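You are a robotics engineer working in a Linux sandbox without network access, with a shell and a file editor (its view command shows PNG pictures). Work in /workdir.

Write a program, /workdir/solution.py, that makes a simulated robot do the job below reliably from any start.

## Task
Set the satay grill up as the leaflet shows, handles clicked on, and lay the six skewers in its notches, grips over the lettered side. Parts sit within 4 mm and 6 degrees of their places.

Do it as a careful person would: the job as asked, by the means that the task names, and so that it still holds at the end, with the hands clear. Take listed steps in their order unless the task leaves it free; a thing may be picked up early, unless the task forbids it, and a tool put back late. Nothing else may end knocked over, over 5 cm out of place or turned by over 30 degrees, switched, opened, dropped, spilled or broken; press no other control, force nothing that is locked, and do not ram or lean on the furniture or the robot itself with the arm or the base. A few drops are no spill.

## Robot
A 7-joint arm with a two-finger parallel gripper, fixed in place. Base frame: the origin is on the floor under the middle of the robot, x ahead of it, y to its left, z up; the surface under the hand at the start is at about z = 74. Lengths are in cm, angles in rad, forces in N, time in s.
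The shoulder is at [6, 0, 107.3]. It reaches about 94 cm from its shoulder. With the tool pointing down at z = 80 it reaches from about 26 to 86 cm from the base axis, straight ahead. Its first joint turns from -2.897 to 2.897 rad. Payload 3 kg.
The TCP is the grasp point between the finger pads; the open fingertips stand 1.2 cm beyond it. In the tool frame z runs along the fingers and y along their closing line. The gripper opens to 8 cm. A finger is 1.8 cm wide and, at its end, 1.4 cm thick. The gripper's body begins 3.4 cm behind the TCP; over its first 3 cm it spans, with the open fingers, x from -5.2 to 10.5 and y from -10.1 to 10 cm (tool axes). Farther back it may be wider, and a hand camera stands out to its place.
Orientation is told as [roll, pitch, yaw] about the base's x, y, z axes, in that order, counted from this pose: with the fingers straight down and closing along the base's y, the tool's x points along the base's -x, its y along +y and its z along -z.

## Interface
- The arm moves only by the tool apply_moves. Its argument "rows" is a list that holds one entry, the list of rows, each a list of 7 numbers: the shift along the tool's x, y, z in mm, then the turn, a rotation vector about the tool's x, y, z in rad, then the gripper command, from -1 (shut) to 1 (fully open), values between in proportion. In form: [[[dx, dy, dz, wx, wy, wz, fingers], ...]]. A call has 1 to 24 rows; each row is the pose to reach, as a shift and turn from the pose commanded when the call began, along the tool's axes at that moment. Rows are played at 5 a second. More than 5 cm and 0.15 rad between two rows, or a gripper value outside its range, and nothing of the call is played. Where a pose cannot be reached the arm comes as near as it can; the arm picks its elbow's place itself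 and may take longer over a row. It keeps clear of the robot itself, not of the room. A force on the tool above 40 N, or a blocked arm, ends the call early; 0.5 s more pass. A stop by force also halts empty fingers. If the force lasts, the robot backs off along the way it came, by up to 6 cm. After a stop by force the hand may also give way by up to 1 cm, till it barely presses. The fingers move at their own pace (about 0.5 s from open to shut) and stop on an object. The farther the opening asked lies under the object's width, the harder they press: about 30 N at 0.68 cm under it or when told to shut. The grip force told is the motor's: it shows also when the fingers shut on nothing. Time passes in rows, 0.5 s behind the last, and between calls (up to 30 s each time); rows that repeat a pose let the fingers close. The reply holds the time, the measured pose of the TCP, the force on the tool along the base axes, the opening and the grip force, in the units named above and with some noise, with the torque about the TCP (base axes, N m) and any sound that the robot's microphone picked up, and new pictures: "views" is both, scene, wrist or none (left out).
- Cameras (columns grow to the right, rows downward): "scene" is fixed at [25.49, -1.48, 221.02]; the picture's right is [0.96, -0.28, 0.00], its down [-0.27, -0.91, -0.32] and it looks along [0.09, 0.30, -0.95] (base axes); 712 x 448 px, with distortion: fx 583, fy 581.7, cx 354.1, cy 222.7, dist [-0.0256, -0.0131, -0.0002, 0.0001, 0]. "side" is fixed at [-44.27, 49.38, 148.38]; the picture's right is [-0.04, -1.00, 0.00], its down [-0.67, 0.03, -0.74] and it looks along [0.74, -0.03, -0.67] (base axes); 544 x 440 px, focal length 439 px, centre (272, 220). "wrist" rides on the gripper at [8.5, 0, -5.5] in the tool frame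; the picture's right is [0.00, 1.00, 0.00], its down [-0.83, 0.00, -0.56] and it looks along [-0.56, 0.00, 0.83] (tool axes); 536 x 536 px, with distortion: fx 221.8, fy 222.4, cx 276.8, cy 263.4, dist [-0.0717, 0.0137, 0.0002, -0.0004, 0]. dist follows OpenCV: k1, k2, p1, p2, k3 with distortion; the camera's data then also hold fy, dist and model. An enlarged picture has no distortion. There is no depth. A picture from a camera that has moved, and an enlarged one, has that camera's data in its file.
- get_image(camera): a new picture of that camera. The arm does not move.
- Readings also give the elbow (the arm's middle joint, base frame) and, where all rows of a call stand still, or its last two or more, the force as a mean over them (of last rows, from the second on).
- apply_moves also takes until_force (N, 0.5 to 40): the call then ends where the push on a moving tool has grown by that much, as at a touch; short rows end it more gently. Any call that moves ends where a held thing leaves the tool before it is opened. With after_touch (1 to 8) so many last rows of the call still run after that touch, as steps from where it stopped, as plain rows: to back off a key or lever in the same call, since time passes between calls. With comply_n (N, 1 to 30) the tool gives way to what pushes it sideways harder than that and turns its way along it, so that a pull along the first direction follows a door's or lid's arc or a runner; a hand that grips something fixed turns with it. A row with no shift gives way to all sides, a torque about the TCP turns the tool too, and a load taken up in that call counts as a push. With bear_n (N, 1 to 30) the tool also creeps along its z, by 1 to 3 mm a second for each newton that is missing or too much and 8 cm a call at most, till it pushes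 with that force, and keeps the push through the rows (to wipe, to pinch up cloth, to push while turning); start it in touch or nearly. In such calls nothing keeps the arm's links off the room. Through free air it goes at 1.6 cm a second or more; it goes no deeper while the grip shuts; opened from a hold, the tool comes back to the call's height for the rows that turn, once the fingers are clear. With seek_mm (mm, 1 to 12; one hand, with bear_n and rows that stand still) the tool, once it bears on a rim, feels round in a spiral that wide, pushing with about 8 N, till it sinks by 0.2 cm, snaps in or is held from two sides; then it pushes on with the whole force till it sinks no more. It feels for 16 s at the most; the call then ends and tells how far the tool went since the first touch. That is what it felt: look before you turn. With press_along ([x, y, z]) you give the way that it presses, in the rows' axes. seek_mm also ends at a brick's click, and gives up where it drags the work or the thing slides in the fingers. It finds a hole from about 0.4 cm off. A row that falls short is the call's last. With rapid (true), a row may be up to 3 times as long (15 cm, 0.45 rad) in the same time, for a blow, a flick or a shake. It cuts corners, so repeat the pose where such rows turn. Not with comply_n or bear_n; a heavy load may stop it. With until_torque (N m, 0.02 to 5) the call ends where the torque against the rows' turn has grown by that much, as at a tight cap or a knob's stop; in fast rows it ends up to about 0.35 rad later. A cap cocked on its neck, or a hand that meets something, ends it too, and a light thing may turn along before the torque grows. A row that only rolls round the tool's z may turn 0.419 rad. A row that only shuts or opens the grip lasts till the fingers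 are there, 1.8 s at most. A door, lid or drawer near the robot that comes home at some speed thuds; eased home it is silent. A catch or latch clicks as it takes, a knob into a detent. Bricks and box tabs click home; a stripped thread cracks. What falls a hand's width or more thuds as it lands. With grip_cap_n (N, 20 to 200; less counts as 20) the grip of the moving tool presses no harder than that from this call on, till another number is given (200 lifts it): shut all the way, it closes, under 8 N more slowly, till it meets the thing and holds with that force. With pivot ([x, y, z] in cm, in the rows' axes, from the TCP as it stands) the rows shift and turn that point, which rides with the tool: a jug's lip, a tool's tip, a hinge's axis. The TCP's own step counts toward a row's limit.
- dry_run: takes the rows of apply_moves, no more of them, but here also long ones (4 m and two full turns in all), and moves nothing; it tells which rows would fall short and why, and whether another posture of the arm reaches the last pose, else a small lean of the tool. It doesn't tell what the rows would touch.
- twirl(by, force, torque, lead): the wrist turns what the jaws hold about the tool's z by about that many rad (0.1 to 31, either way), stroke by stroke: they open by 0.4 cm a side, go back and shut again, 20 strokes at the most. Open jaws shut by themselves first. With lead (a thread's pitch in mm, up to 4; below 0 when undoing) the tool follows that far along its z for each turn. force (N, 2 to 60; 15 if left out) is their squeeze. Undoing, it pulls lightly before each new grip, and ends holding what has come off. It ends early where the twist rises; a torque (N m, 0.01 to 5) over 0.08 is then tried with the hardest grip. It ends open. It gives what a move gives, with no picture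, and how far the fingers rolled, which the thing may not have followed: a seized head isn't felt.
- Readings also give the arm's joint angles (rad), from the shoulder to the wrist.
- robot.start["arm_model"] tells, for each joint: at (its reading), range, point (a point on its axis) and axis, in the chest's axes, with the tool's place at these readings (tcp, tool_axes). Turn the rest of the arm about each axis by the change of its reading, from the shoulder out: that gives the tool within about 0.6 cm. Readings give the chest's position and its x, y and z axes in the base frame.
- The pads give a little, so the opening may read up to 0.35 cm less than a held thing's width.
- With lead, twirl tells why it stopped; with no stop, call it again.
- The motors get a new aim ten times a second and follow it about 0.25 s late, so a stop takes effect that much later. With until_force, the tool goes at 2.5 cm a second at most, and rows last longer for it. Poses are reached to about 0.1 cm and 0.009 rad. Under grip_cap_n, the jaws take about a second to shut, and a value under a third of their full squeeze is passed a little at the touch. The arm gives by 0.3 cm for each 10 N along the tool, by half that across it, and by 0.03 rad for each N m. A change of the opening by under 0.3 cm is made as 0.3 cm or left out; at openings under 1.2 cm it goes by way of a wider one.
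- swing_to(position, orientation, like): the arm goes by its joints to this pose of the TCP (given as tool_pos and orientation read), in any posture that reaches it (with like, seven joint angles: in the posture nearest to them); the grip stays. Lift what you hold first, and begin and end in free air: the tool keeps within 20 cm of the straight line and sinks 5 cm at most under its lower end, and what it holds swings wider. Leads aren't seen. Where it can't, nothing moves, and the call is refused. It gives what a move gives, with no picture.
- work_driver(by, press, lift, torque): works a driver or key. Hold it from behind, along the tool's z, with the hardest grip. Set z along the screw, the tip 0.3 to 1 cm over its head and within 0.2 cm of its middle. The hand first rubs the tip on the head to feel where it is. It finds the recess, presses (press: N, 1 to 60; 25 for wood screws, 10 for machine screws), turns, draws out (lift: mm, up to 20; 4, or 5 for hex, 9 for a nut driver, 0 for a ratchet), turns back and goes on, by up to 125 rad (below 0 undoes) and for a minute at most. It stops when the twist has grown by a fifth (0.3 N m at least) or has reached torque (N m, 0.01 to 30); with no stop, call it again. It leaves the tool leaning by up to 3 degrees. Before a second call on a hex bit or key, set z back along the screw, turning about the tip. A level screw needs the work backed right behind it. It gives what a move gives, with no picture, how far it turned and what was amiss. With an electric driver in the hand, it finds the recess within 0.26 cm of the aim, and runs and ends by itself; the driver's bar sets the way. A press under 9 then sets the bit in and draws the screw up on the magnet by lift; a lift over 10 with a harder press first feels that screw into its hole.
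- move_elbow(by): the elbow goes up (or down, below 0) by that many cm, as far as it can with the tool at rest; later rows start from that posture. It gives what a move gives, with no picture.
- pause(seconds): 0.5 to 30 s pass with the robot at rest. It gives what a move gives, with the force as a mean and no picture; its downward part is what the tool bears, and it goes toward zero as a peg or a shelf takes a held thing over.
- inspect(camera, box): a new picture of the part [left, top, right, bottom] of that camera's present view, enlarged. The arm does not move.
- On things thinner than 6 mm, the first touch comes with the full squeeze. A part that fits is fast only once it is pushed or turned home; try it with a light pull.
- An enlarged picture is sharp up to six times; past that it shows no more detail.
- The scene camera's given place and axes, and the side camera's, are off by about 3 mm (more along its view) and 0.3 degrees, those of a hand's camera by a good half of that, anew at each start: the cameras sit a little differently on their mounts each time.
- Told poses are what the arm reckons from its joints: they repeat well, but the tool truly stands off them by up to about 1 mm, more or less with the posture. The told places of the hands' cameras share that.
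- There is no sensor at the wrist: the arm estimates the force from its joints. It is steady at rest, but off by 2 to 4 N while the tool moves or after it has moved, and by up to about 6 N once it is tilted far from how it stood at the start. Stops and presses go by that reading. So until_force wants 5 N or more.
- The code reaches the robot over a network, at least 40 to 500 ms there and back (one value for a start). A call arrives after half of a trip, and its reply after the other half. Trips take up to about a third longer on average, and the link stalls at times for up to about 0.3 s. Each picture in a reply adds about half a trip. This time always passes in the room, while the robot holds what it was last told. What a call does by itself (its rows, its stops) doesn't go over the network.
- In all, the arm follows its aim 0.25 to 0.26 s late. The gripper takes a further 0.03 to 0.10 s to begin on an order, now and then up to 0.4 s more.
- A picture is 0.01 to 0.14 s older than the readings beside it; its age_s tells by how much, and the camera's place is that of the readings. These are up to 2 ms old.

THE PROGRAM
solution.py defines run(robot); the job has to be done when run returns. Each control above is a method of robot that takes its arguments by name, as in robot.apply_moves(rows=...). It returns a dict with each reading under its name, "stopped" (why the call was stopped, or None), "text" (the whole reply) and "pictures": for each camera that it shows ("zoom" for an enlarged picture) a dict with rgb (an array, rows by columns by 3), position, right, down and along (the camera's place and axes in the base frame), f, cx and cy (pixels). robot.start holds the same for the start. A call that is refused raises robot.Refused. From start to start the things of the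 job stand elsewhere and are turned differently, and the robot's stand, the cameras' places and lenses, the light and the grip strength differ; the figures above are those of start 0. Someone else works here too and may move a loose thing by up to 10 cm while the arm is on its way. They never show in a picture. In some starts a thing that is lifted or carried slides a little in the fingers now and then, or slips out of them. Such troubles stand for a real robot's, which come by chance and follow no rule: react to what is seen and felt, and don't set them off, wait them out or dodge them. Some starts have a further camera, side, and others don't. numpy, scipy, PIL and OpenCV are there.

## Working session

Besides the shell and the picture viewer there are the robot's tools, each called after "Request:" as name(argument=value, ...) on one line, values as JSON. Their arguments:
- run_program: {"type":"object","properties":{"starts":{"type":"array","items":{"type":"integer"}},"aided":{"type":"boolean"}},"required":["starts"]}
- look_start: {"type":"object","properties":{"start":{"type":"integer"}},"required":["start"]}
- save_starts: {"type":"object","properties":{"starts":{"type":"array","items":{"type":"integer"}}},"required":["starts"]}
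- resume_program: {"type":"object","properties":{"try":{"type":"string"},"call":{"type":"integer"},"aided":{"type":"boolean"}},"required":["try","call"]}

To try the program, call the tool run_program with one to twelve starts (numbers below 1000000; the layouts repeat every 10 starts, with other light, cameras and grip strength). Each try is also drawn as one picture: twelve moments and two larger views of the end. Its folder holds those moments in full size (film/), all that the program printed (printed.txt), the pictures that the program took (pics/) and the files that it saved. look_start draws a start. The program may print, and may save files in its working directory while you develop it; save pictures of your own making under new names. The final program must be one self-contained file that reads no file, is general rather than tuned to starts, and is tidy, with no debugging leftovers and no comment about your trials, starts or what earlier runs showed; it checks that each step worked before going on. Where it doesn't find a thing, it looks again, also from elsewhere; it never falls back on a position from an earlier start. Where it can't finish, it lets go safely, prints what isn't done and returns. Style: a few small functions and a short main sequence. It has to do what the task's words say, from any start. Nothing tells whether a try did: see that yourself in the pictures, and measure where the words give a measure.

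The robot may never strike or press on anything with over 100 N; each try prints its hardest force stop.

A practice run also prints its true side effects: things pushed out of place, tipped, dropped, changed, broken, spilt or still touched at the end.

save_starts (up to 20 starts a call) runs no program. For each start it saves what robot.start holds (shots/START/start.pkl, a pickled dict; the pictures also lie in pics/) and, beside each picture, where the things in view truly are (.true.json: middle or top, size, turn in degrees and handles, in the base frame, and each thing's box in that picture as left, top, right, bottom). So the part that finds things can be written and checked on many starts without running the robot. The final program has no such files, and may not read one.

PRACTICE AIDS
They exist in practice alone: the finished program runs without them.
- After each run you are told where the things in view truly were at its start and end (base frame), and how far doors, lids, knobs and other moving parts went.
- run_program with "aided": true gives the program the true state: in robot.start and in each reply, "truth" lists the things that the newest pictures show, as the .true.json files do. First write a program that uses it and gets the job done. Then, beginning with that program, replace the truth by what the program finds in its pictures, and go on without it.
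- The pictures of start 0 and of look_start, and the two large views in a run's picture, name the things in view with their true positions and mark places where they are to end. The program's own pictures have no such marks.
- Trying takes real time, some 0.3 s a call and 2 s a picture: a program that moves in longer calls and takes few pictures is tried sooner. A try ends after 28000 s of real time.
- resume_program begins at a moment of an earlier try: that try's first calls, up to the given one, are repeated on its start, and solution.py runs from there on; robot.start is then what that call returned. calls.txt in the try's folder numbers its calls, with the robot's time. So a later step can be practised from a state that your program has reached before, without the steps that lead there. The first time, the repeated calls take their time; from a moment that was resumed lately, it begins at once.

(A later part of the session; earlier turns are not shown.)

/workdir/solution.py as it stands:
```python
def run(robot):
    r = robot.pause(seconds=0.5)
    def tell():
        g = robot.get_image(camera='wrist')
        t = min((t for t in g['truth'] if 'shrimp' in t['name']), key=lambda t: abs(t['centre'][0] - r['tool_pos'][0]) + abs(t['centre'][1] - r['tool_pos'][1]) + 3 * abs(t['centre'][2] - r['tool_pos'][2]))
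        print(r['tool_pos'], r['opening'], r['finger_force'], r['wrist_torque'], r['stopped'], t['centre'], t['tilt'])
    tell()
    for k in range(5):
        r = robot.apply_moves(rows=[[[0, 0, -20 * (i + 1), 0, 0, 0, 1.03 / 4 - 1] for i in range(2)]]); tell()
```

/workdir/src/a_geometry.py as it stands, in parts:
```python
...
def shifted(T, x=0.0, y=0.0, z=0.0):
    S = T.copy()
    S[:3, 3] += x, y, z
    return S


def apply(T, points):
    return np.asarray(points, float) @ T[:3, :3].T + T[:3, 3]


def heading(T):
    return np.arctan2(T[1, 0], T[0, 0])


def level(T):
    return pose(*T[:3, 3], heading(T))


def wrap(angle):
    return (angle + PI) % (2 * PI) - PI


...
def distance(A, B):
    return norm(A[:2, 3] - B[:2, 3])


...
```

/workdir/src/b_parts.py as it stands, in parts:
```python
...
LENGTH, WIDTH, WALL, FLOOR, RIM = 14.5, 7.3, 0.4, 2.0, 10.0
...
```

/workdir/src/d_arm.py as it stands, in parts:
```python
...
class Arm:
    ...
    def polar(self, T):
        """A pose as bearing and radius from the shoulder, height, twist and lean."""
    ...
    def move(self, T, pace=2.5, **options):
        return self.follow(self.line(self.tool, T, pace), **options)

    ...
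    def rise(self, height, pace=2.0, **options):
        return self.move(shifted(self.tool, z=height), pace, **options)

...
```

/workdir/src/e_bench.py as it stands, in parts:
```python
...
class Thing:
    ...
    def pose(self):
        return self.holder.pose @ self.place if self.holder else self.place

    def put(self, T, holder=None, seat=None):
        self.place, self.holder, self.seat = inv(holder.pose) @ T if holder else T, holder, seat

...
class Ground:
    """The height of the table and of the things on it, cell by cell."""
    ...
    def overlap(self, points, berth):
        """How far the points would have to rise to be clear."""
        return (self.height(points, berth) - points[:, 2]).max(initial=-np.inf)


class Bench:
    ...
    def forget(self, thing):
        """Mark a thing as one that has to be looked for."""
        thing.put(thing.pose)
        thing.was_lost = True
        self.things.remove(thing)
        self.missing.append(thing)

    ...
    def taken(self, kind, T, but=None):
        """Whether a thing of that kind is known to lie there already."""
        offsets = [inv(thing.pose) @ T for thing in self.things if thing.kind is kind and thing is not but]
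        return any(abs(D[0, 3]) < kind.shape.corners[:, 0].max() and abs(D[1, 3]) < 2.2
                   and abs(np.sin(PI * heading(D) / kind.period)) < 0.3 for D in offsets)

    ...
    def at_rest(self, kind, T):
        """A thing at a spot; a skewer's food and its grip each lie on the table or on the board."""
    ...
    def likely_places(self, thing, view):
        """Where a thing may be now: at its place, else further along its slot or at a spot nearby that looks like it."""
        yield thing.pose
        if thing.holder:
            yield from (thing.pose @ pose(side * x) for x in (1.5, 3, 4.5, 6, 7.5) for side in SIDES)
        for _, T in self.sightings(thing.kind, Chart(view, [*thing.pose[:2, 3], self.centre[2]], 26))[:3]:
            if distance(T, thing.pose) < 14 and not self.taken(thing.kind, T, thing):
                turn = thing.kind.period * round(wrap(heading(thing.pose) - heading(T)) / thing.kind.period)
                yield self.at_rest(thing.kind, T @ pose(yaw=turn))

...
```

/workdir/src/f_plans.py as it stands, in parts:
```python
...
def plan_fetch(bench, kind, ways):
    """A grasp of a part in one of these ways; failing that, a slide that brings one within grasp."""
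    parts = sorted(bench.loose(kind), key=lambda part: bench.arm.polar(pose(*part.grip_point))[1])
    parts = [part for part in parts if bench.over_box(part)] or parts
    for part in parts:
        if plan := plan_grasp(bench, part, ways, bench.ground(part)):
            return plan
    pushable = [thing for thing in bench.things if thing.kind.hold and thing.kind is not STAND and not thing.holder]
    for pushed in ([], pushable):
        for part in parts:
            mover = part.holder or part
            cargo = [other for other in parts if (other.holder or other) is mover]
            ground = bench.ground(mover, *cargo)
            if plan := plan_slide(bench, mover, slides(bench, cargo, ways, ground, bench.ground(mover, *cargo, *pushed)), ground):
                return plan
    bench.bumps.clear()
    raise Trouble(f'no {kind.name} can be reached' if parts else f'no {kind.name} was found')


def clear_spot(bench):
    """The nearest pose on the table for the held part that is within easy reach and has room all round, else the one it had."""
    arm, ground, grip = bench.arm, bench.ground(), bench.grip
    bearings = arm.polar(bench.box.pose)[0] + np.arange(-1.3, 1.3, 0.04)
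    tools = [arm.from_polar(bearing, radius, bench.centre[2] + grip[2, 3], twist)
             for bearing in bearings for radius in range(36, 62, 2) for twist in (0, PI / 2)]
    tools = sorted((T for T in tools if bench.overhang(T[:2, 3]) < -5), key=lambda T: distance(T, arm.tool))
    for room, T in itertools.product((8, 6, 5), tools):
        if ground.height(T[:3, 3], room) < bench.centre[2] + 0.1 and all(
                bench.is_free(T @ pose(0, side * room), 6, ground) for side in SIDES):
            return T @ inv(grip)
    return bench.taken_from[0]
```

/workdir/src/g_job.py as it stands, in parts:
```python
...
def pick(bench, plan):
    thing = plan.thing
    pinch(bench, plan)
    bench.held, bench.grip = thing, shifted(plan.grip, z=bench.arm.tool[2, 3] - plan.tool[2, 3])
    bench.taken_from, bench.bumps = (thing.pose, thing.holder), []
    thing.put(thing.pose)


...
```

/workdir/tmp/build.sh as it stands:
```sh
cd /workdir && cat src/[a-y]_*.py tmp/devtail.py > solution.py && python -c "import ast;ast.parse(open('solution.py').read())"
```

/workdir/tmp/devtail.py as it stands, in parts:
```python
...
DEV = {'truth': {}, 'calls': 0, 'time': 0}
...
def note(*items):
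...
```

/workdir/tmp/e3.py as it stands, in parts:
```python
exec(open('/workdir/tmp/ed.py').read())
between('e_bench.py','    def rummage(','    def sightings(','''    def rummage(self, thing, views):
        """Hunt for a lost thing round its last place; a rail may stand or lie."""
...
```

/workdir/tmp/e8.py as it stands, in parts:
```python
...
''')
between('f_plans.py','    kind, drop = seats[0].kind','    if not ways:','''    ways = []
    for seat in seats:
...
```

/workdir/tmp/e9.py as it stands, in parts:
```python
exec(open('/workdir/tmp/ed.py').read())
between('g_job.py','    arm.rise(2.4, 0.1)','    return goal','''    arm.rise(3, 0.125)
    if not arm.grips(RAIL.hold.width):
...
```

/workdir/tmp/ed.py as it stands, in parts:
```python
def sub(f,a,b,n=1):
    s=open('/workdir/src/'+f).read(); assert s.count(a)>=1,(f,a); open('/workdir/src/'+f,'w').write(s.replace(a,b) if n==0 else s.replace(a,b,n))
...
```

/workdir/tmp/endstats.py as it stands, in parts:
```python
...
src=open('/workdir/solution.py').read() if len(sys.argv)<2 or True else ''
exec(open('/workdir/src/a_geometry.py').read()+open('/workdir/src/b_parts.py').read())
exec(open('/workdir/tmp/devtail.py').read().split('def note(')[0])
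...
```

View /workdir/tmp/a.png

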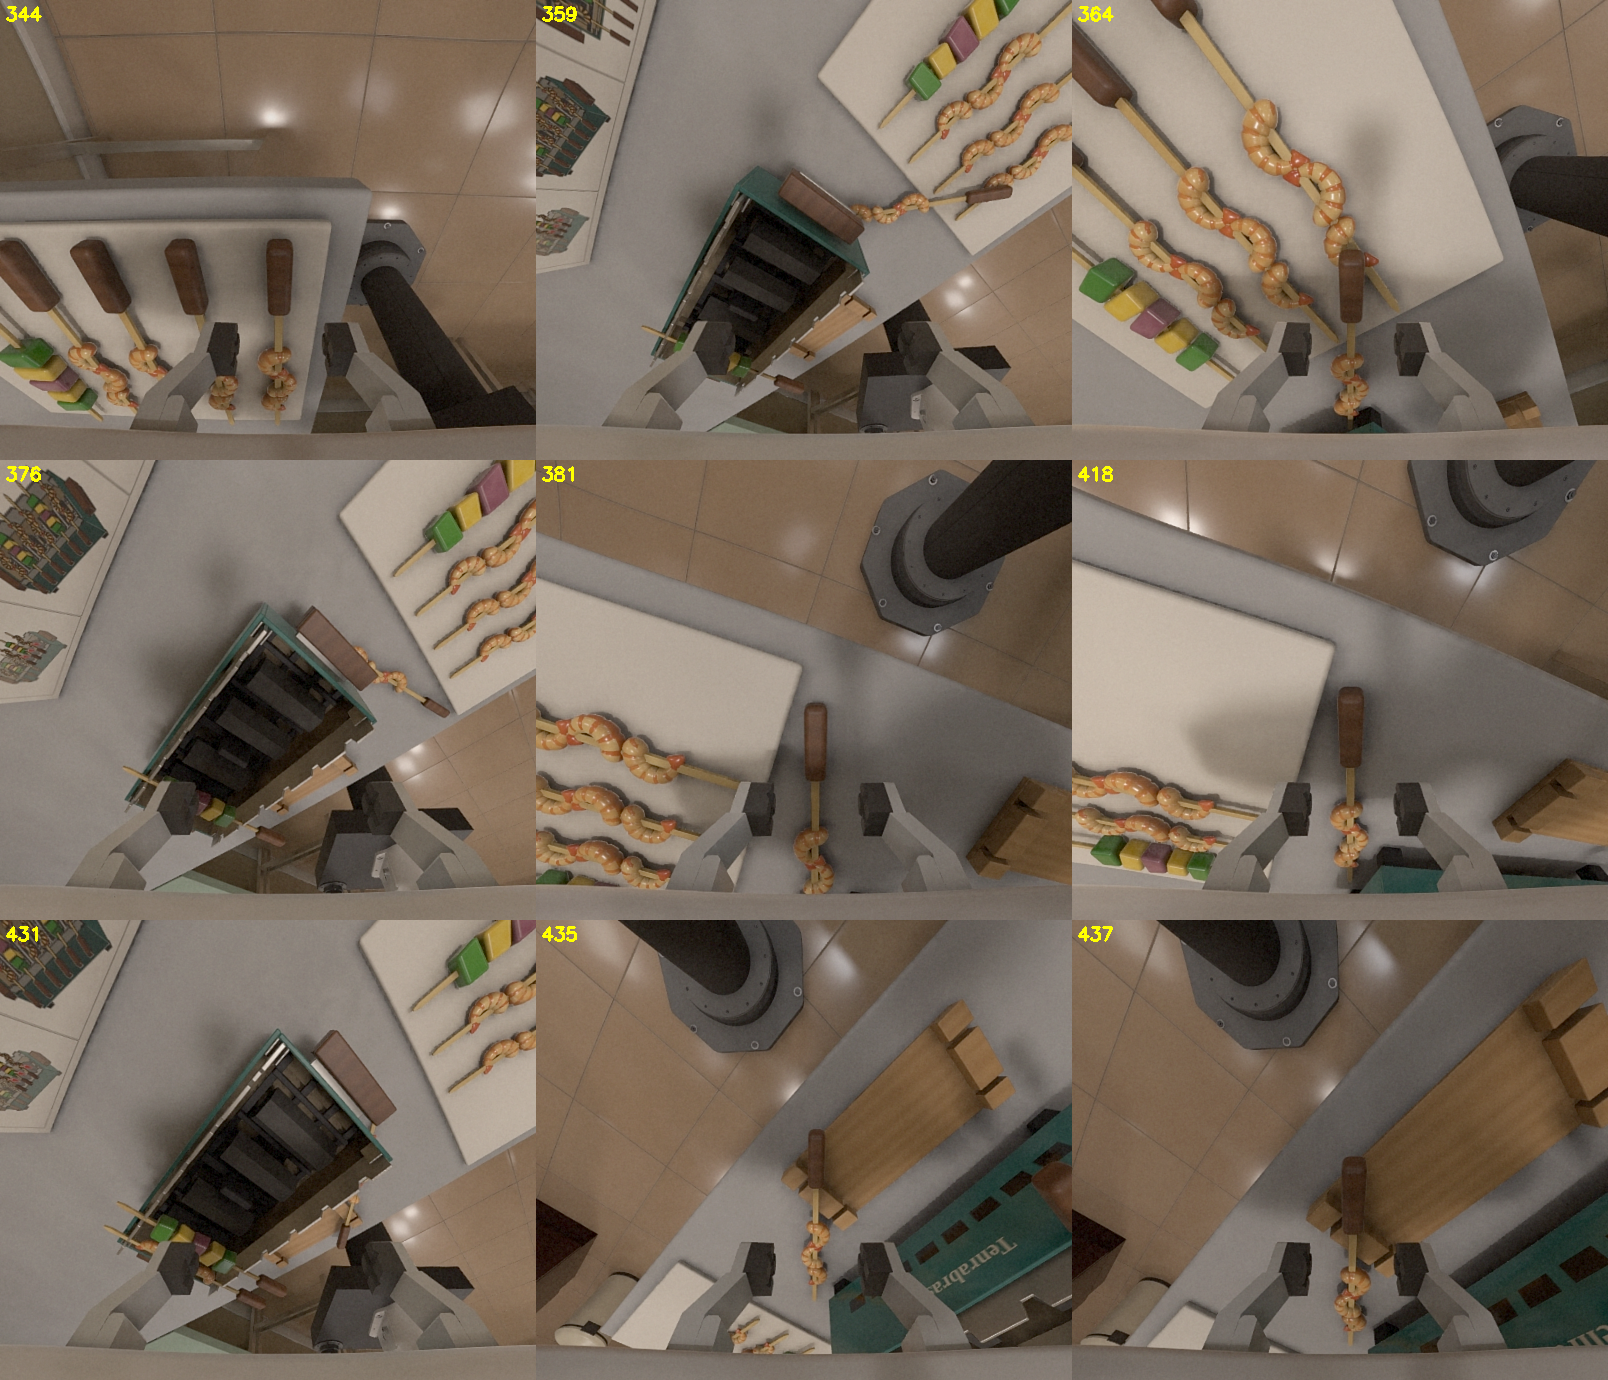

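```bash
cd /workdir; cp -r src old/src_v6; cat > /tmp/e.py <<'EOF'
exec(open('/workdir/tmp/ed.py').read())
import os; os.chdir('/workdir/src')
sub('g_job.py', '''    bench.taken_from, bench.bumps = (thing.pose, thing.holder), []
    thing.put(thing.pose)
''', '''    shift = way_out(bench, thing)
    bench.taken_from, bench.bumps = (shifted(thing.pose, *shift), thing.holder), []
    thing.put(thing.pose)
    if shift.any():
        note('DRAW OUT', shift)  #DEV
        bench.arm.rise(1)
        bench.arm.move(shifted(bench.arm.tool, *shift, 1), 0.5, until_force=12)
''')
sub('f_plans.py', '''def clear_spot(bench):''', '''def way_out(bench, part):
    """The lengthwise shift that frees a part which lies partly under the firebox; zero for any other."""
    skin, cover = apply(part.pose, part.kind.shape.skin), Ground(bench.centre, [bench.box])
    if skin[:, 2].min() < bench.centre[2] + FLOOR and cover.overlap(skin, 0.7) > 3:
        for shift in np.outer(sorted(range(-16, 17), key=abs), level(part.pose)[:3, 0]):
            if cover.overlap(skin + shift, 1.5) < 3:
                return shift[:2]
    return np.zeros(2)


def clear_spot(bench):''')
sub('f_plans.py', '''key=lambda part: bench.arm.polar(pose(*part.grip_point))[1])''', '''key=lambda part: (not part.was_lost, bench.arm.polar(pose(*part.grip_point))[1]))''')
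sub('f_plans.py', '''    bench.bumps.clear()
''', '''    bench.bumps.clear()
    for part in parts:
        if part.was_lost and not part.holder:
            bench.forget(part)
''')
sub('e_bench.py', '''            if distance(T, thing.pose) < 14 and not self.taken(thing.kind, T, thing):
                turn = thing.kind.period * round(wrap(heading(thing.pose) - heading(T)) / thing.kind.period)
                yield self.at_rest(thing.kind, T @ pose(yaw=turn))''', '''            T = T @ pose(yaw=thing.kind.period * round(wrap(heading(thing.pose) - heading(T)) / thing.kind.period))
            unmoved = distance(T, thing.pose) < 2 and abs(wrap(heading(T) - heading(thing.pose))) < 0.1
            if distance(T, thing.pose) < 14 and not (thing.was_lost and unmoved) and not self.taken(thing.kind, T, thing):
                yield self.at_rest(thing.kind, T)''')
EOF
python /tmp/e.py; cat tmp/ed.py; cat tmp/x6.py; cat tmp/t51.py | head -30; cat tmp/sum.sh; cat tmp/endstats.py
```

```text
def sub(f,a,b,n=1):
    s=open('/workdir/src/'+f).read(); assert s.count(a)>=1,(f,a); open('/workdir/src/'+f,'w').write(s.replace(a,b) if n==0 else s.replace(a,b,n))
def between(f,a,b,new):
    s=open('/workdir/src/'+f).read(); i=s.index(a); j=s.index(b,i+1) if b else len(s); open('/workdir/src/'+f,'w').write(s[:i]+new+s[j:])
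def run(robot):
    bench = Bench(robot); dev_start(robot, bench); dice = dev_dice(robot)
    plan = {'handle': []}; dev_drops(plan); global pick; real = pick; seen = set()
    def pick(bench, p):
        real(bench, p); plan['handle'][:] = [] if p.thing in seen else [int(dice.choice([2, 3, 4, 6, 8]))]; seen.add(p.thing)
    bench.search(bench.find_box())
    follow = Arm.follow
    try:
        insist(bench, fill, HANDLE_SEATS)
    except Trouble as t: note('STOPPED', t)
    note('END', [(t['centre'][2], t['tilt']) for t in robot.get_image(camera='scene')['truth'] if 'handle' in t['name']])
import glob,re,os,json,numpy as np
for d in sorted(glob.glob('/workdir/runs/0[234]*_start*')):
    if not os.path.exists(d+'/log.txt'): continue
    L=open(d+'/log.txt').read().split('\n')
    for i,l in enumerate(L):
        if ('left the tool' in l and 'reply' in l) or 'has slipped' in l:
            prev=[x for x in L[:i] if ' pinch ' in x]
            if not prev or any('FORCED' in x for x in L[max(0,i-2):i]): continue
            c=int(re.match(r'\[(\d+) (\d+)',l).group(1)); t=int(re.match(r'\[(\d+) (\d+)',l).group(2))
            pc,pt=map(int,re.match(r'\[(\d+) (\d+)',prev[-1]).groups())
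            row=re.search(r'row (\d+)',l); at=re.search(r' at \[([^\]]*)\]',l)
            print(d[-11:],prev[-1].split('pinch')[1].split()[0],'calls',c-pc,'s',t-pt,'row',row and row.group(1),at and at.group(1).split()[:3])
# usage: sum.sh run-number : troubles and the end of each start
for d in /workdir/runs/$1_start*; do echo "== ${d##*/}"; grep -E "TROUBLE|END|HUNTED|left the tool|thud|crack" $d/log.txt | sed -E 's/ q \[.*//; s/; the commanded pose is now the measured one//; s/ off \[[^]]*\] F.*//' | grep -v "TROUBLE the arm was stopped on its way (stopped in row [0-9]*: the held" | cut -c1-${W:-200} | head -${N:-12}; grep -A12 Traceback $d/printed.txt | tail -5; done
import sys,json,glob
src=open('/workdir/solution.py').read() if len(sys.argv)<2 or True else ''
exec(open('/workdir/src/a_geometry.py').read()+open('/workdir/src/b_parts.py').read())
exec(open('/workdir/tmp/devtail.py').read().split('def note(')[0])
res={}
for run in sys.argv[1:]:
  for d in sorted(glob.glob(f'/workdir/runs/{run}_start*')):
    try: L=[json.loads(l) for l in open(d+'/truths.txt')]
    except Exception: continue
    if 'END worst' not in open(d+'/log.txt').read(): continue
    tr=[]
    for c,T in L[::-1][:6]:
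        pass
    tr=L[-1][1]
    B=[true_pose(t)[1] for t in tr if 'firebox' in t['name']]
    if not B: continue
    B=B[0]
    sk=[(true_pose(t)) for t in tr if 'skewer' in t['name']]
    if sk and np.mean([np.sin(heading(T)-heading(B)) for k,T in sk])<0: B=B@pose(yaw=PI)
    row=[]
    for i,seat in enumerate(SEATS):
        P=seat.place.copy()
        if seat.kind is LOG: P[0, 3] = np.sign(P[0, 3]) * (9.3 if abs(P[0, 3]) > 6 else 3.9)
        c=[(T,t) for t in tr for k,T in [true_pose(t)] if k is seat.kind]
        if not c: continue
        T,t=min(c,key=lambda p:distance(p[0],B@P))
        e=(inv(B)@T)[:3,3]-P[:3,3]; a=((heading(T)-heading(B@P))/DEG+seat.kind.period/DEG/2)%(seat.kind.period/DEG)-seat.kind.period/DEG/2
        if norm(e)<1: res.setdefault(f'{i} {seat.kind.name[:6]} {P[0,3]:.0f},{P[1,3]:.0f}',[]).append([*e,a])
for k,v in res.items():
    v=np.array(v); print(k,len(v),'mean',v.mean(0).round(2),'sd',v.std(0).round(2),'max',np.abs(v).max(0).round(2))
```

```bash
cd /workdir; sh tmp/build.sh
```

```text
(no output)
```

Request:
run_program(starts=[95,114,115,116,117,118,119,120,121,122,123,124], aided=true)

```text
start 95: the program ran to its end; ended at 638 s after 480 calls; force stops 0; side effects: none; picture: runs/057_start95/film.png
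truly, at the start (base frame, cm): grill firebox middle [47.7, 41.4, 79.1], turned -40.0 degrees; fire grate middle [31.5, 60.9, 76.2], turned 46.0 degrees; charcoal log middle [5.0, 70.5, 75.7], turned -13.0 degrees; charcoal log middle [19.4, 74.0, 75.7], turned -112.0 degrees; charcoal log middle [51.3, 59.7, 75.7], turned -41.0 degrees; charcoal log middle [44.1, 78.2, 75.7], turned -141.0 degrees; notched rail middle [33.6, 29.8, 76.3], turned -44.0 degrees; notched rail middle [36.6, 33.0, 76.3], turned -44.0 degrees; shrimp skewer middle [60.2, 1.9, 75.5], turned 45.0 degrees; vegetable skewer middle [74.5, 16.4, 75.6], turned 45.0 degrees; shrimp skewer middle [63.8, 5.5, 75.5], turned 45.0 degrees; shrimp skewer middle [67.3, 9.2, 75.5], turned 45.0 degrees; vegetable skewer middle [82.7, 22.6, 75.4], turned -103.0 degrees; shrimp skewer middle [70.9, 12.8, 75.5], turned 45.0 degrees; grill handle middle [9.2, 56.0, 75.2], turned 76.0 degrees; grill handle middle [18.1, 43.9, 75.2], turned 54.0 degrees
truly, at the end (base frame, cm): grill firebox middle [47.7, 41.4, 79.1], turned -40.0 degrees; fire grate middle [47.7, 41.4, 80.4], turned -40.0 degrees; charcoal log middle [40.5, 47.5, 80.5], turned -41.0 degrees; charcoal log middle [44.8, 44.0, 80.5], turned 140.0 degrees; charcoal log middle [54.9, 35.4, 80.5], turned -40.0 degrees; charcoal log middle [50.7, 39.0, 80.5], turned 140.0 degrees; notched rail middle [43.7, 36.6, 84.0], turned 140.0 degrees; notched rail middle [51.9, 46.1, 84.0], turned 140.0 degrees; shrimp skewer middle [37.6, 46.9, 85.0], turned -40.0 degrees; vegetable skewer middle [51.4, 35.3, 85.0], turned -40.0 degrees; shrimp skewer middle [44.5, 41.1, 85.0], turned -40.0 degrees; shrimp skewer middle [47.9, 38.0, 85.0], turned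 -40.0 degrees; vegetable skewer middle [41.1, 44.0, 85.0], turned -40.0 degrees; shrimp skewer middle [54.9, 32.4, 85.0], turned -40.0 degrees; grill handle middle [60.2, 30.9, 81.7], turned -40.0 degrees; grill handle middle [35.2, 51.9, 81.7], turned -39.0 degrees
Trying again: the arm was stopped on its way (stopped in row 5: the held thing left the tool; the commanded pose is now the measured one)

start 114: the program ran to its end; ended at 717 s after 467 calls; force stops 0; side effects: none; picture: runs/057_start114/film.png
truly, at the start (base frame, cm): grill firebox middle [58.7, 22.5, 79.1], turned -41.0 degrees; fire grate middle [37.7, 39.0, 76.2], turned 48.0 degrees; charcoal log middle [16.9, 55.0, 75.7], turned -80.0 degrees; charcoal log middle [42.0, 71.8, 75.7], turned -67.0 degrees; charcoal log middle [33.5, 63.1, 75.7], turned 123.0 degrees; charcoal log middle [29.2, 50.2, 75.7], turned -68.0 degrees; notched rail middle [42.2, 8.3, 76.3], turned -49.0 degrees; notched rail middle [45.5, 11.2, 76.3], turned -49.0 degrees; shrimp skewer middle [61.3, -14.3, 75.2], turned -135.0 degrees; vegetable skewer middle [82.6, -1.9, 75.6], turned 45.0 degrees; shrimp skewer middle [71.8, -12.7, 75.5], turned 45.0 degrees; shrimp skewer middle [75.4, -9.1, 75.5], turned 45.0 degrees; vegetable skewer middle [86.2, 1.7, 75.6], turned 45.0 degrees; shrimp skewer middle [79.0, -5.5, 75.5], turned 45.0 degrees; grill handle middle [13.9, 40.1, 75.2], turned -78.0 degrees; grill handle middle [25.9, 24.2, 75.2], turned -106.0 degrees
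truly, at the end (base frame, cm): grill firebox middle [58.7, 22.5, 79.1], turned -41.0 degrees; fire grate middle [58.7, 22.6, 80.4], turned 139.0 degrees; charcoal log middle [65.8, 16.4, 80.5], turned -41.0 degrees; charcoal log middle [61.6, 20.0, 80.5], turned -41.0 degrees; charcoal log middle [55.7, 25.1, 80.5], turned 139.0 degrees; charcoal log middle [51.6, 28.7, 80.5], turned -42.0 degrees; notched rail middle [54.5, 17.8, 84.0], turned 139.0 degrees; notched rail middle [62.7, 27.4, 84.0], turned 139.0 degrees; shrimp skewer middle [48.6, 28.1, 85.0], turned -41.0 degrees; vegetable skewer middle [52.0, 25.2, 85.0], turned -41.0 degrees; shrimp skewer middle [55.4, 22.3, 85.0], turned -41.0 degrees; shrimp skewer middle [58.7, 19.2, 85.0], turned -41.0 degrees; vegetable skewer middle [62.2, 16.5, 85.0], turned -41.0 degrees; shrimp skewer middle [65.7, 13.5, 85.0], turned -41.0 degrees; grill handle middle [71.0, 11.9, 81.7], turned -41.0 degrees; grill handle middle [46.4, 33.2, 81.7], turned 138.0 degrees
Trying again: the arm was stopped on its way (stopped in row 5: the held thing left the tool; the commanded pose is now the measured one)

start 115: the program ran to its end; ended at 665 s after 462 calls; force stops 0; side effects: none; picture: runs/057_start115/film.png
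truly, at the start (base frame, cm): grill firebox middle [47.7, 41.4, 79.1], turned -40.0 degrees; fire grate middle [31.5, 60.9, 76.2], turned 46.0 degrees; charcoal log middle [5.0, 70.5, 75.7], turned -13.0 degrees; charcoal log middle [19.4, 74.0, 75.7], turned -112.0 degrees; charcoal log middle [51.3, 59.7, 75.7], turned -41.0 degrees; charcoal log middle [44.1, 78.2, 75.7], turned -141.0 degrees; notched rail middle [33.6, 29.8, 76.3], turned -44.0 degrees; notched rail middle [36.6, 33.0, 76.3], turned -44.0 degrees; shrimp skewer middle [60.2, 1.9, 75.5], turned 45.0 degrees; vegetable skewer middle [74.5, 16.4, 75.6], turned 45.0 degrees; shrimp skewer middle [63.8, 5.5, 75.5], turned 45.0 degrees; shrimp skewer middle [67.3, 9.2, 75.5], turned 45.0 degrees; vegetable skewer middle [82.7, 22.6, 75.4], turned -103.0 degrees; shrimp skewer middle [70.9, 12.8, 75.5], turned 45.0 degrees; grill handle middle [9.2, 56.0, 75.2], turned 76.0 degrees; grill handle middle [18.1, 43.9, 75.2], turned 54.0 degrees
truly, at the end (base frame, cm): grill firebox middle [47.7, 41.4, 79.1], turned -40.0 degrees; fire grate middle [47.7, 41.4, 80.4], turned -40.0 degrees; charcoal log middle [40.5, 47.4, 80.5], turned -40.0 degrees; charcoal log middle [44.8, 43.9, 80.5], turned 140.0 degrees; charcoal log middle [54.8, 35.5, 80.5], turned -40.0 degrees; charcoal log middle [50.6, 38.9, 80.5], turned 140.0 degrees; notched rail middle [43.7, 36.5, 84.0], turned 140.0 degrees; notched rail middle [51.9, 46.2, 84.0], turned 140.0 degrees; shrimp skewer middle [37.7, 46.7, 85.0], turned -40.0 degrees; vegetable skewer middle [51.4, 35.2, 85.0], turned -40.0 degrees; shrimp skewer middle [44.5, 41.1, 85.0], turned -40.0 degrees; shrimp skewer middle [48.0, 38.2, 85.0], turned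 -40.0 degrees; vegetable skewer middle [41.0, 43.9, 85.0], turned -40.0 degrees; shrimp skewer middle [54.9, 32.4, 85.0], turned -40.0 degrees; grill handle middle [60.2, 30.9, 81.7], turned -40.0 degrees; grill handle middle [35.2, 51.9, 81.7], turned -41.0 degrees
Trying again: the log is not where it was

start 116: the program ran to its end; ended at 987 s after 610 calls; force stops 0; side effects: none; picture: runs/057_start116/film.png
truly, at the start (base frame, cm): grill firebox middle [41.5, 40.5, 79.1], turned -42.0 degrees; fire grate middle [22.1, 59.9, 76.2], turned 45.0 degrees; charcoal log middle [3.5, 70.9, 75.7], turned -31.0 degrees; charcoal log middle [16.2, 75.3, 75.7], turned -101.0 degrees; charcoal log middle [37.6, 74.4, 75.7], turned -124.0 degrees; charcoal log middle [25.2, 83.9, 75.7], turned 138.0 degrees; notched rail middle [26.3, 30.0, 76.3], turned -47.0 degrees; notched rail middle [29.5, 33.0, 76.3], turned -47.0 degrees; shrimp skewer middle [50.6, 1.2, 75.2], turned 38.0 degrees; vegetable skewer middle [67.2, 19.7, 75.6], turned 47.0 degrees; shrimp skewer middle [56.7, 8.5, 75.5], turned 47.0 degrees; shrimp skewer middle [60.2, 12.2, 75.5], turned 47.0 degrees; vegetable skewer middle [62.1, 40.7, 74.8], turned -116.0 degrees; shrimp skewer middle [63.7, 16.0, 75.5], turned 47.0 degrees; grill handle middle [2.3, 54.5, 75.2], turned 54.0 degrees; grill handle middle [10.6, 44.1, 75.2], turned 67.0 degrees
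truly, at the end (base frame, cm): grill firebox middle [41.5, 40.5, 79.1], turned -42.0 degrees; fire grate middle [41.4, 40.6, 80.4], turned -43.0 degrees; charcoal log middle [34.5, 46.9, 80.5], turned -43.0 degrees; charcoal log middle [48.4, 34.2, 80.5], turned 137.0 degrees; charcoal log middle [38.6, 43.1, 80.5], turned 138.0 degrees; charcoal log middle [44.3, 37.9, 80.5], turned 137.0 degrees; notched rail middle [37.2, 35.9, 84.0], turned 137.0 degrees; notched rail middle [45.7, 45.2, 84.0], turned 138.0 degrees; shrimp skewer middle [31.6, 46.4, 85.0], turned -42.0 degrees; vegetable skewer middle [34.8, 43.2, 85.0], turned -42.0 degrees; shrimp skewer middle [38.1, 40.3, 85.0], turned -43.0 degrees; shrimp skewer middle [41.5, 37.3, 85.0], turned -42.0 degrees; vegetable skewer middle [44.8, 34.4, 85.0], turned -42.0 degrees; shrimp skewer middle [48.1, 31.2, 85.0], turned -42.0 degrees; grill handle middle [53.5, 29.6, 81.7], turned -42.0 degrees; grill handle middle [29.4, 51.5, 81.7], turned -43.0 degrees
Trying again: the arm was stopped on its way (stopped in row 3: the held thing left the tool; the commanded pose is now the measured one)
Trying again: the log is not where it was
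Trying again: the fingers met something beside the vegetable skewer

start 117: the program ran to its end; ended at 693 s after 495 calls; force stops 1, the hardest at 40 N; side effects: none; picture: runs/057_start117/film.png
truly, at the start (base frame, cm): grill firebox middle [41.3, 49.9, 79.1], turned -36.0 degrees; fire grate middle [19.9, 65.1, 76.2], turned 44.0 degrees; charcoal log middle [-0.3, 80.8, 75.7], turned 137.0 degrees; charcoal log middle [16.7, 78.6, 75.7], turned 50.0 degrees; charcoal log middle [45.9, 65.3, 75.7], turned -144.0 degrees; charcoal log middle [30.0, 83.1, 75.7], turned 132.0 degrees; notched rail middle [28.7, 35.7, 76.3], turned -45.0 degrees; notched rail middle [31.8, 38.8, 76.3], turned -45.0 degrees; shrimp skewer middle [46.1, 13.1, 74.7], turned 46.0 degrees; vegetable skewer middle [68.1, 29.4, 75.6], turned 51.0 degrees; shrimp skewer middle [58.3, 13.1, 75.5], turned -129.0 degrees; shrimp skewer middle [61.7, 21.4, 75.5], turned 51.0 degrees; vegetable skewer middle [74.7, 31.7, 75.6], turned -138.0 degrees; shrimp skewer middle [64.9, 25.4, 75.5], turned 51.0 degrees; grill handle middle [2.3, 64.5, 75.2], turned 83.0 degrees; grill handle middle [10.4, 48.2, 75.2], turned -137.0 degrees
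truly, at the end (base frame, cm): grill firebox middle [41.3, 49.9, 79.1], turned -36.0 degrees; fire grate middle [41.3, 49.9, 80.4], turned -36.0 degrees; charcoal log middle [48.7, 44.3, 80.5], turned 144.0 degrees; charcoal log middle [33.7, 55.5, 80.5], turned -36.0 degrees; charcoal log middle [38.1, 52.1, 80.5], turned 144.0 degrees; charcoal log middle [44.3, 47.5, 80.5], turned 143.0 degrees; notched rail middle [37.5, 44.8, 84.0], turned 144.0 degrees; notched rail middle [45.1, 54.9, 84.0], turned 144.0 degrees; shrimp skewer middle [30.9, 54.7, 85.0], turned -37.0 degrees; vegetable skewer middle [34.5, 52.0, 85.0], turned -37.0 degrees; shrimp skewer middle [38.1, 49.4, 85.0], turned -37.0 degrees; shrimp skewer middle [41.7, 46.7, 85.0], turned -37.0 degrees; vegetable skewer middle [45.2, 44.0, 85.0], turned -37.0 degrees; shrimp skewer middle [48.9, 41.3, 85.0], turned -37.0 degrees; grill handle middle [54.4, 40.2, 81.7], turned -37.0 degrees; grill handle middle [28.1, 59.6, 81.7], turned 143.0 degrees
Trying again: the log is not where it was
Trying again: the shrimp skewer was not caught

start 118: the program ran to its end; ended at 748 s after 506 calls; force stops 0; side effects: none; picture: runs/057_start118/film.png
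truly, at the start (base frame, cm): grill firebox middle [60.0, 15.6, 79.1], turned -94.0 degrees; fire grate middle [58.0, 41.7, 76.2], turned 0.0 degrees; charcoal log middle [49.2, 54.1, 75.7], turned 0.0 degrees; charcoal log middle [55.0, 53.1, 75.7], turned -2.0 degrees; charcoal log middle [62.1, 55.5, 75.7], turned -3.0 degrees; charcoal log middle [73.2, 54.8, 75.7], turned -147.0 degrees; notched rail middle [41.4, 18.1, 76.3], turned -98.0 degrees; notched rail middle [45.8, 17.5, 76.3], turned -98.0 degrees; shrimp skewer middle [40.8, -17.7, 75.5], turned -1.0 degrees; vegetable skewer middle [61.2, -17.9, 75.6], turned -1.0 degrees; shrimp skewer middle [45.9, -17.7, 75.5], turned -1.0 degrees; shrimp skewer middle [51.0, -17.8, 75.5], turned -1.0 degrees; vegetable skewer middle [83.1, -12.5, 74.8], turned 163.0 degrees; shrimp skewer middle [56.1, -17.8, 75.5], turned -1.0 degrees; grill handle middle [57.9, 66.7, 75.2], turned 100.0 degrees; grill handle middle [40.5, 49.2, 75.2], turned 1.0 degrees
truly, at the end (base frame, cm): grill firebox middle [60.0, 15.6, 79.1], turned -94.0 degrees; fire grate middle [60.0, 15.6, 80.4], turned -94.0 degrees; charcoal log middle [60.7, 25.0, 80.5], turned -96.0 degrees; charcoal log middle [59.4, 6.3, 80.5], turned -94.0 degrees; charcoal log middle [60.4, 19.6, 80.5], turned -94.0 degrees; charcoal log middle [59.7, 11.9, 80.5], turned 86.0 degrees; notched rail middle [53.7, 16.2, 84.0], turned -94.0 degrees; notched rail middle [66.3, 15.3, 84.0], turned -94.0 degrees; shrimp skewer middle [58.4, 27.0, 85.0], turned -94.0 degrees; vegetable skewer middle [58.1, 22.6, 85.0], turned -94.0 degrees; shrimp skewer middle [57.8, 18.1, 85.0], turned -94.0 degrees; shrimp skewer middle [57.4, 13.6, 85.0], turned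 -94.0 degrees; vegetable skewer middle [57.2, 9.1, 85.0], turned -94.0 degrees; shrimp skewer middle [56.8, 4.6, 85.0], turned -94.0 degrees; grill handle middle [58.9, -0.7, 81.7], turned 86.0 degrees; grill handle middle [61.2, 31.9, 81.7], turned -94.0 degrees

start 119: the program ran to its end; ended at 780 s after 464 calls; force stops 0; side effects: none; picture: runs/057_start119/film.png
truly, at the start (base frame, cm): grill firebox middle [39.6, 45.7, 79.1], turned 137.0 degrees; fire grate middle [15.9, 58.4, 76.2], turned 41.0 degrees; charcoal log middle [-11.5, 60.9, 75.7], turned 38.0 degrees; charcoal log middle [-1.9, 75.0, 75.7], turned 41.0 degrees; charcoal log middle [35.2, 78.9, 75.7], turned 78.0 degrees; charcoal log middle [17.1, 80.9, 75.7], turned -49.0 degrees; notched rail middle [23.9, 24.9, 76.3], turned -44.0 degrees; notched rail middle [26.9, 28.0, 76.3], turned -44.0 degrees; shrimp skewer middle [46.9, 5.8, 75.5], turned 45.0 degrees; vegetable skewer middle [61.2, 20.3, 75.6], turned 45.0 degrees; shrimp skewer middle [50.5, 9.4, 75.5], turned 45.0 degrees; shrimp skewer middle [54.0, 13.0, 75.5], turned 45.0 degrees; vegetable skewer middle [75.8, 29.5, 74.9], turned 101.0 degrees; shrimp skewer middle [57.6, 16.7, 75.5], turned 45.0 degrees; grill handle middle [6.2, 63.3, 75.2], turned 143.0 degrees; grill handle middle [21.5, 41.7, 75.2], turned -137.0 degrees
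truly, at the end (base frame, cm): grill firebox middle [39.6, 45.7, 79.1], turned 137.0 degrees; fire grate middle [39.5, 45.8, 80.4], turned 137.0 degrees; charcoal log middle [46.5, 39.3, 80.5], turned 136.0 degrees; charcoal log middle [32.9, 52.2, 80.5], turned 135.0 degrees; charcoal log middle [36.7, 48.5, 80.5], turned 137.0 degrees; charcoal log middle [42.4, 43.0, 80.5], turned 137.0 degrees; notched rail middle [43.9, 50.3, 84.0], turned -43.0 degrees; notched rail middle [35.2, 41.2, 84.0], turned -43.0 degrees; shrimp skewer middle [49.4, 39.7, 85.0], turned 136.0 degrees; vegetable skewer middle [46.1, 42.8, 85.0], turned 136.0 degrees; shrimp skewer middle [42.8, 45.9, 85.0], turned 136.0 degrees; shrimp skewer middle [39.5, 49.0, 85.0], turned 137.0 degrees; vegetable skewer middle [36.3, 52.1, 85.0], turned 136.0 degrees; shrimp skewer middle [33.0, 55.1, 85.0], turned 136.0 degrees; grill handle middle [51.4, 34.5, 81.7], turned -43.0 degrees; grill handle middle [27.8, 56.9, 81.7], turned -43.0 degrees

start 120: the program ran to its end; ended at 720 s after 467 calls; force stops 0; side effects: none; picture: runs/057_start120/film.png
truly, at the start (base frame, cm): grill firebox middle [39.8, 41.1, 79.1], turned -46.0 degrees; fire grate middle [20.2, 57.0, 76.2], turned 46.0 degrees; charcoal log middle [9.3, 65.1, 75.7], turned 103.0 degrees; charcoal log middle [36.2, 80.6, 75.7], turned 87.0 degrees; charcoal log middle [12.3, 75.1, 75.7], turned -147.0 degrees; charcoal log middle [23.5, 80.1, 75.7], turned 25.0 degrees; notched rail middle [27.5, 29.0, 76.3], turned -41.0 degrees; notched rail middle [30.4, 32.3, 76.3], turned -41.0 degrees; shrimp skewer middle [47.5, 7.2, 75.4], turned -123.0 degrees; vegetable skewer middle [72.4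, 19.7, 75.6], turned -150.0 degrees; shrimp skewer middle [56.6, 9.7, 75.5], turned 45.0 degrees; shrimp skewer middle [60.2, 13.3, 75.5], turned 45.0 degrees; vegetable skewer middle [67.7, 38.6, 74.8], turned -143.0 degrees; shrimp skewer middle [63.8, 16.9, 75.5], turned 45.0 degrees; grill handle middle [-5.2, 65.8, 75.2], turned -88.0 degrees; grill handle middle [3.4, 53.8, 75.2], turned 150.0 degrees
truly, at the end (base frame, cm): grill firebox middle [39.8, 41.1, 79.1], turned -46.0 degrees; fire grate middle [39.8, 41.1, 80.4], turned -46.0 degrees; charcoal log middle [33.2, 47.7, 80.5], turned 135.0 degrees; charcoal log middle [42.4, 38.3, 80.5], turned 135.0 degrees; charcoal log middle [46.3, 34.5, 80.5], turned -45.0 degrees; charcoal log middle [37.0, 43.8, 80.5], turned -45.0 degrees; notched rail middle [35.2, 36.8, 84.0], turned 134.0 degrees; notched rail middle [44.3, 45.6, 84.0], turned 134.0 degrees; shrimp skewer middle [30.2, 47.5, 85.0], turned -46.0 degrees; vegetable skewer middle [33.4, 44.3, 85.0], turned -46.0 degrees; shrimp skewer middle [36.6, 41.1, 85.0], turned -46.0 degrees; shrimp skewer middle [39.7, 37.9, 85.0], turned -46.0 degrees; vegetable skewer middle [42.7, 34.6, 85.0], turned -46.0 degrees; shrimp skewer middle [45.9, 31.4, 85.0], turned -45.0 degrees; grill handle middle [51.2, 29.4, 81.7], turned -47.0 degrees; grill handle middle [28.4, 52.8, 81.7], turned 135.0 degrees

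start 121: the program ran to its end; ended at 656 s after 491 calls; force stops 0; side effects: none; picture: runs/057_start121/film.png
truly, at the start (base frame, cm): grill firebox middle [55.6, 33.3, 79.1], turned -47.0 degrees; fire grate middle [35.1, 54.7, 76.2], turned 60.0 degrees; charcoal log middle [18.4, 62.1, 75.7], turned -41.0 degrees; charcoal log middle [37.6, 77.8, 75.7], turned -71.0 degrees; charcoal log middle [22.8, 72.0, 75.7], turned 49.0 degrees; charcoal log middle [55.1, 50.7, 75.7], turned -134.0 degrees; notched rail middle [42.3, 22.3, 76.3], turned -46.0 degrees; notched rail middle [45.4, 25.4, 76.3], turned -46.0 degrees; shrimp skewer middle [64.1, -4.0, 75.1], turned -128.0 degrees; vegetable skewer middle [81.6, 13.4, 75.6], turned 45.0 degrees; shrimp skewer middle [70.7, 2.6, 75.5], turned 45.0 degrees; shrimp skewer middle [74.4, 6.2, 75.5], turned 45.0 degrees; vegetable skewer middle [86.1, 15.3, 75.6], turned -132.0 degrees; shrimp skewer middle [78.0, 9.8, 75.5], turned 45.0 degrees; grill handle middle [9.9, 56.2, 75.2], turned 31.0 degrees; grill handle middle [18.1, 44.9, 75.2], turned 59.0 degrees
truly, at the end (base frame, cm): grill firebox middle [55.6, 33.3, 79.1], turned -47.0 degrees; fire grate middle [55.6, 33.3, 80.4], turned -47.0 degrees; charcoal log middle [49.3, 40.1, 80.5], turned -47.0 degrees; charcoal log middle [58.2, 30.3, 80.5], turned -49.0 degrees; charcoal log middle [62.1, 26.4, 80.5], turned -48.0 degrees; charcoal log middle [53.1, 36.1, 80.5], turned 134.0 degrees; notched rail middle [51.1, 29.0, 84.0], turned 133.0 degrees; notched rail middle [60.4, 37.5, 84.0], turned 133.0 degrees; shrimp skewer middle [46.3, 40.0, 85.0], turned -48.0 degrees; vegetable skewer middle [58.4, 26.6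, 85.0], turned -47.0 degrees; shrimp skewer middle [52.4, 33.3, 85.0], turned -48.0 degrees; shrimp skewer middle [55.4, 30.0, 85.0], turned -47.0 degrees; vegetable skewer middle [49.5, 36.8, 85.0], turned -47.0 degrees; shrimp skewer middle [61.6, 23.4, 85.0], turned -47.0 degrees; grill handle middle [66.7, 21.3, 81.7], turned -48.0 degrees; grill handle middle [44.6, 45.3, 81.7], turned -48.0 degrees

start 122: the program ran to its end; ended at 767 s after 519 calls; force stops 0; side effects: none; picture: runs/057_start122/film.png
truly, at the start (base frame, cm): grill firebox middle [46.8, 34.4, 79.1], turned -51.0 degrees; fire grate middle [28.2, 53.8, 76.2], turned 49.0 degrees; charcoal log middle [5.3, 55.6, 75.7], turned -61.0 degrees; charcoal log middle [43.1, 79.4, 75.7], turned -140.0 degrees; charcoal log middle [37.4, 74.4, 75.7], turned -138.0 degrees; charcoal log middle [58.0, 48.3, 75.7], turned 3.0 degrees; notched rail middle [37.1, 17.5, 76.3], turned -50.0 degrees; notched rail middle [40.5, 20.3, 76.3], turned -50.0 degrees; shrimp skewer middle [58.3, -5.4, 75.1], turned -142.0 degrees; vegetable skewer middle [75.6, 11.9, 75.6], turned 40.0 degrees; shrimp skewer middle [63.8, 2.1, 75.5], turned 40.0 degrees; shrimp skewer middle [67.7, 5.4, 75.5], turned 40.0 degrees; vegetable skewer middle [72.3, 37.4, 74.8], turned -136.0 degrees; shrimp skewer middle [71.7, 8.6, 75.5], turned 40.0 degrees; grill handle middle [16.0, 39.3, 75.2], turned 79.0 degrees; grill handle middle [17.9, 60.5, 75.2], turned 118.0 degrees
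truly, at the end (base frame, cm): grill firebox middle [46.8, 34.4, 79.1], turned -51.0 degrees; fire grate middle [46.8, 34.3, 80.4], turned -51.0 degrees; charcoal log middle [41.0, 41.7, 80.5], turned -52.0 degrees; charcoal log middle [49.1, 31.4, 80.5], turned 129.0 degrees; charcoal log middle [44.3, 37.5, 80.5], turned 129.0 degrees; charcoal log middle [52.6, 27.1, 80.5], turned -52.0 degrees; notched rail middle [41.9, 30.5, 84.0], turned 129.0 degrees; notched rail middle [51.7, 38.4, 84.0], turned 129.0 degrees; shrimp skewer middle [51.9, 24.1, 85.0], turned -52.0 degrees; vegetable skewer middle [40.8, 38.2, 85.0], turned -51.0 degrees; shrimp skewer middle [37.9, 41.6, 85.0], turned -51.0 degrees; shrimp skewer middle [43.5, 34.8, 85.0], turned -52.0 degrees; vegetable skewer middle [49.2, 27.6, 85.0], turned -51.0 degrees; shrimp skewer middle [46.4, 31.2, 85.0], turned -52.0 degrees; grill handle middle [36.7, 47.1, 81.7], turned -51.0 degrees; grill handle middle [57.0, 21.6, 81.7], turned 129.0 degrees

start 123: the program ran to its end; ended at 641 s after 469 calls; force stops 1, the hardest at 40 N; side effects: none; picture: runs/057_start123/film.png
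truly, at the start (base frame, cm): grill firebox middle [52.0, 14.6, 79.1], turned -92.0 degrees; fire grate middle [53.0, 41.7, 76.2], turned 0.0 degrees; charcoal log middle [44.5, 60.5, 75.7], turned -143.0 degrees; charcoal log middle [71.4, 32.0, 75.7], turned 77.0 degrees; charcoal log middle [56.3, 57.9, 75.7], turned -175.0 degrees; charcoal log middle [66.7, 57.7, 75.7], turned 74.0 degrees; notched rail middle [35.3, 18.3, 76.3], turned -91.0 degrees; notched rail middle [39.7, 18.2, 76.3], turned -91.0 degrees; shrimp skewer middle [36.0, -12.8, 75.5], turned 2.0 degrees; vegetable skewer middle [69.2, 13.7, 74.8], turned -163.0 degrees; shrimp skewer middle [42.3, -18.3, 75.5], turned -3.0 degrees; shrimp skewer middle [47.4, -18.5, 75.5], turned -3.0 degrees; vegetable skewer middle [60.3, -21.4, 75.6], turned 2.0 degrees; shrimp skewer middle [52.5, -18.7, 75.5], turned -3.0 degrees; grill handle middle [34.4, 48.6, 75.2], turned -21.0 degrees; grill handle middle [33.1, 63.1, 75.2], turned 53.0 degrees
truly, at the end (base frame, cm): grill firebox middle [52.0, 14.7, 79.1], turned -92.0 degrees; fire grate middle [52.0, 14.6, 80.4], turned -92.0 degrees; charcoal log middle [52.3, 24.1, 80.5], turned 86.0 degrees; charcoal log middle [51.7, 5.4, 80.5], turned -92.0 degrees; charcoal log middle [52.1, 18.8, 80.5], turned 90.0 degrees; charcoal log middle [51.9, 10.8, 80.5], turned -92.0 degrees; notched rail middle [45.7, 14.9, 84.0], turned -92.0 degrees; notched rail middle [58.3, 14.4, 84.0], turned -92.0 degrees; shrimp skewer middle [49.9, 26.0, 85.0], turned -92.0 degrees; vegetable skewer middle [49.6, 8.0, 85.0], turned -92.0 degrees; shrimp skewer middle [49.7, 17.0, 85.0], turned -92.0 degrees; shrimp skewer middle [49.6, 12.5, 85.0], turned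 -92.0 degrees; vegetable skewer middle [49.9, 21.5, 85.0], turned -92.0 degrees; shrimp skewer middle [49.5, 3.5, 85.0], turned -92.0 degrees; grill handle middle [52.5, 30.9, 81.7], turned -92.0 degrees; grill handle middle [51.5, -1.6, 81.7], turned -91.0 degrees

start 124: the program ran to its end; ended at 631 s after 483 calls; force stops 0; side effects: none; picture: runs/057_start124/film.png
truly, at the start (base frame, cm): grill firebox middle [58.7, 22.6, 79.1], turned -41.0 degrees; fire grate middle [37.7, 39.0, 76.2], turned 48.0 degrees; charcoal log middle [16.9, 55.0, 75.7], turned -80.0 degrees; charcoal log middle [42.0, 71.8, 75.7], turned -67.0 degrees; charcoal log middle [33.5, 63.1, 75.7], turned 123.0 degrees; charcoal log middle [29.2, 50.2, 75.7], turned -68.0 degrees; notched rail middle [42.2, 8.3, 76.3], turned -49.0 degrees; notched rail middle [45.5, 11.2, 76.3], turned -49.0 degrees; shrimp skewer middle [61.3, -14.3, 75.2], turned -135.0 degrees; vegetable skewer middle [82.6, -1.9, 75.6], turned 45.0 degrees; shrimp skewer middle [71.8, -12.7, 75.5], turned 45.0 degrees; shrimp skewer middle [75.4, -9.1, 75.5], turned 45.0 degrees; vegetable skewer middle [86.2, 1.7, 75.6], turned 45.0 degrees; shrimp skewer middle [79.0, -5.5, 75.5], turned 45.0 degrees; grill handle middle [13.9, 40.1, 75.2], turned -78.0 degrees; grill handle middle [25.9, 24.2, 75.2], turned -106.0 degrees
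truly, at the end (base frame, cm): grill firebox middle [58.7, 22.6, 79.1], turned -41.0 degrees; fire grate middle [58.7, 22.6, 80.4], turned 139.0 degrees; charcoal log middle [65.7, 16.5, 80.5], turned -41.0 degrees; charcoal log middle [61.6, 20.1, 80.5], turned -41.0 degrees; charcoal log middle [55.8, 25.0, 80.5], turned 139.0 degrees; charcoal log middle [51.6, 28.6, 80.5], turned -40.0 degrees; notched rail middle [54.6, 17.7, 84.0], turned 139.0 degrees; notched rail middle [62.9, 27.2, 84.0], turned 139.0 degrees; shrimp skewer middle [48.7, 28.1, 85.0], turned -41.0 degrees; vegetable skewer middle [52.1, 25.1, 85.0], turned -41.0 degrees; shrimp skewer middle [55.4, 22.2, 85.0], turned -41.0 degrees; shrimp skewer middle [58.9, 19.2, 85.0], turned -41.0 degrees; vegetable skewer middle [62.3, 16.3, 85.0], turned -41.0 degrees; shrimp skewer middle [65.7, 13.4, 85.0], turned -41.0 degrees; grill handle middle [71.0, 11.9, 81.7], turned -41.0 degrees; grill handle middle [46.4, 33.2, 81.7], turned 139.0 degrees
```

```bash
cd /workdir; sh tmp/sum.sh 057; grep -H "DRAW OUT" runs/057*/log.txt
```

```text
== 057_start114
[136 238s] reply stopped in row 5: the held thing left the tool at [27.48 52.85 81.48 -164.01 -0.11 -180.]
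[464 715s] END worst 0.25
== 057_start115
[133 216s] TROUBLE the log is not where it was
[459 663s] END worst 0.19
== 057_start116
[175 302s] reply stopped in row 3: the held thing left the tool at [33.94 72.25 81.4 -25.7 0.11 179.89]
[189 329s] TROUBLE the log is not where it was
[496 819s] TROUBLE the fingers met something beside the vegetable skewer
[607 984s] END worst 0.23
== 057_start117
[200 310s] TROUBLE the log is not where it was
[467 665s] TROUBLE the shrimp skewer was not caught
[492 692s] END worst 0.19
== 057_start118
[503 746s] END worst 0.19
== 057_start119
[461 777s] END worst 0.19
== 057_start120
[464 718s] END worst 0.17
== 057_start121
[488 655s] END worst 0.33 vege-7 [0. 0.3 0.] a0 t0
== 057_start122
[516 766s] END worst 0.17
== 057_start123
[466 640s] END worst 0.30 shri11 [0. 0.3 0.] a0 t0
== 057_start124
[480 630s] END worst 0.18
== 057_start95
[87 145s] reply stopped in row 5: the held thing left the tool at [31.52 60.88 85.45 -43.98 -14.5 179.89]
[477 637s] END worst 0.20
```

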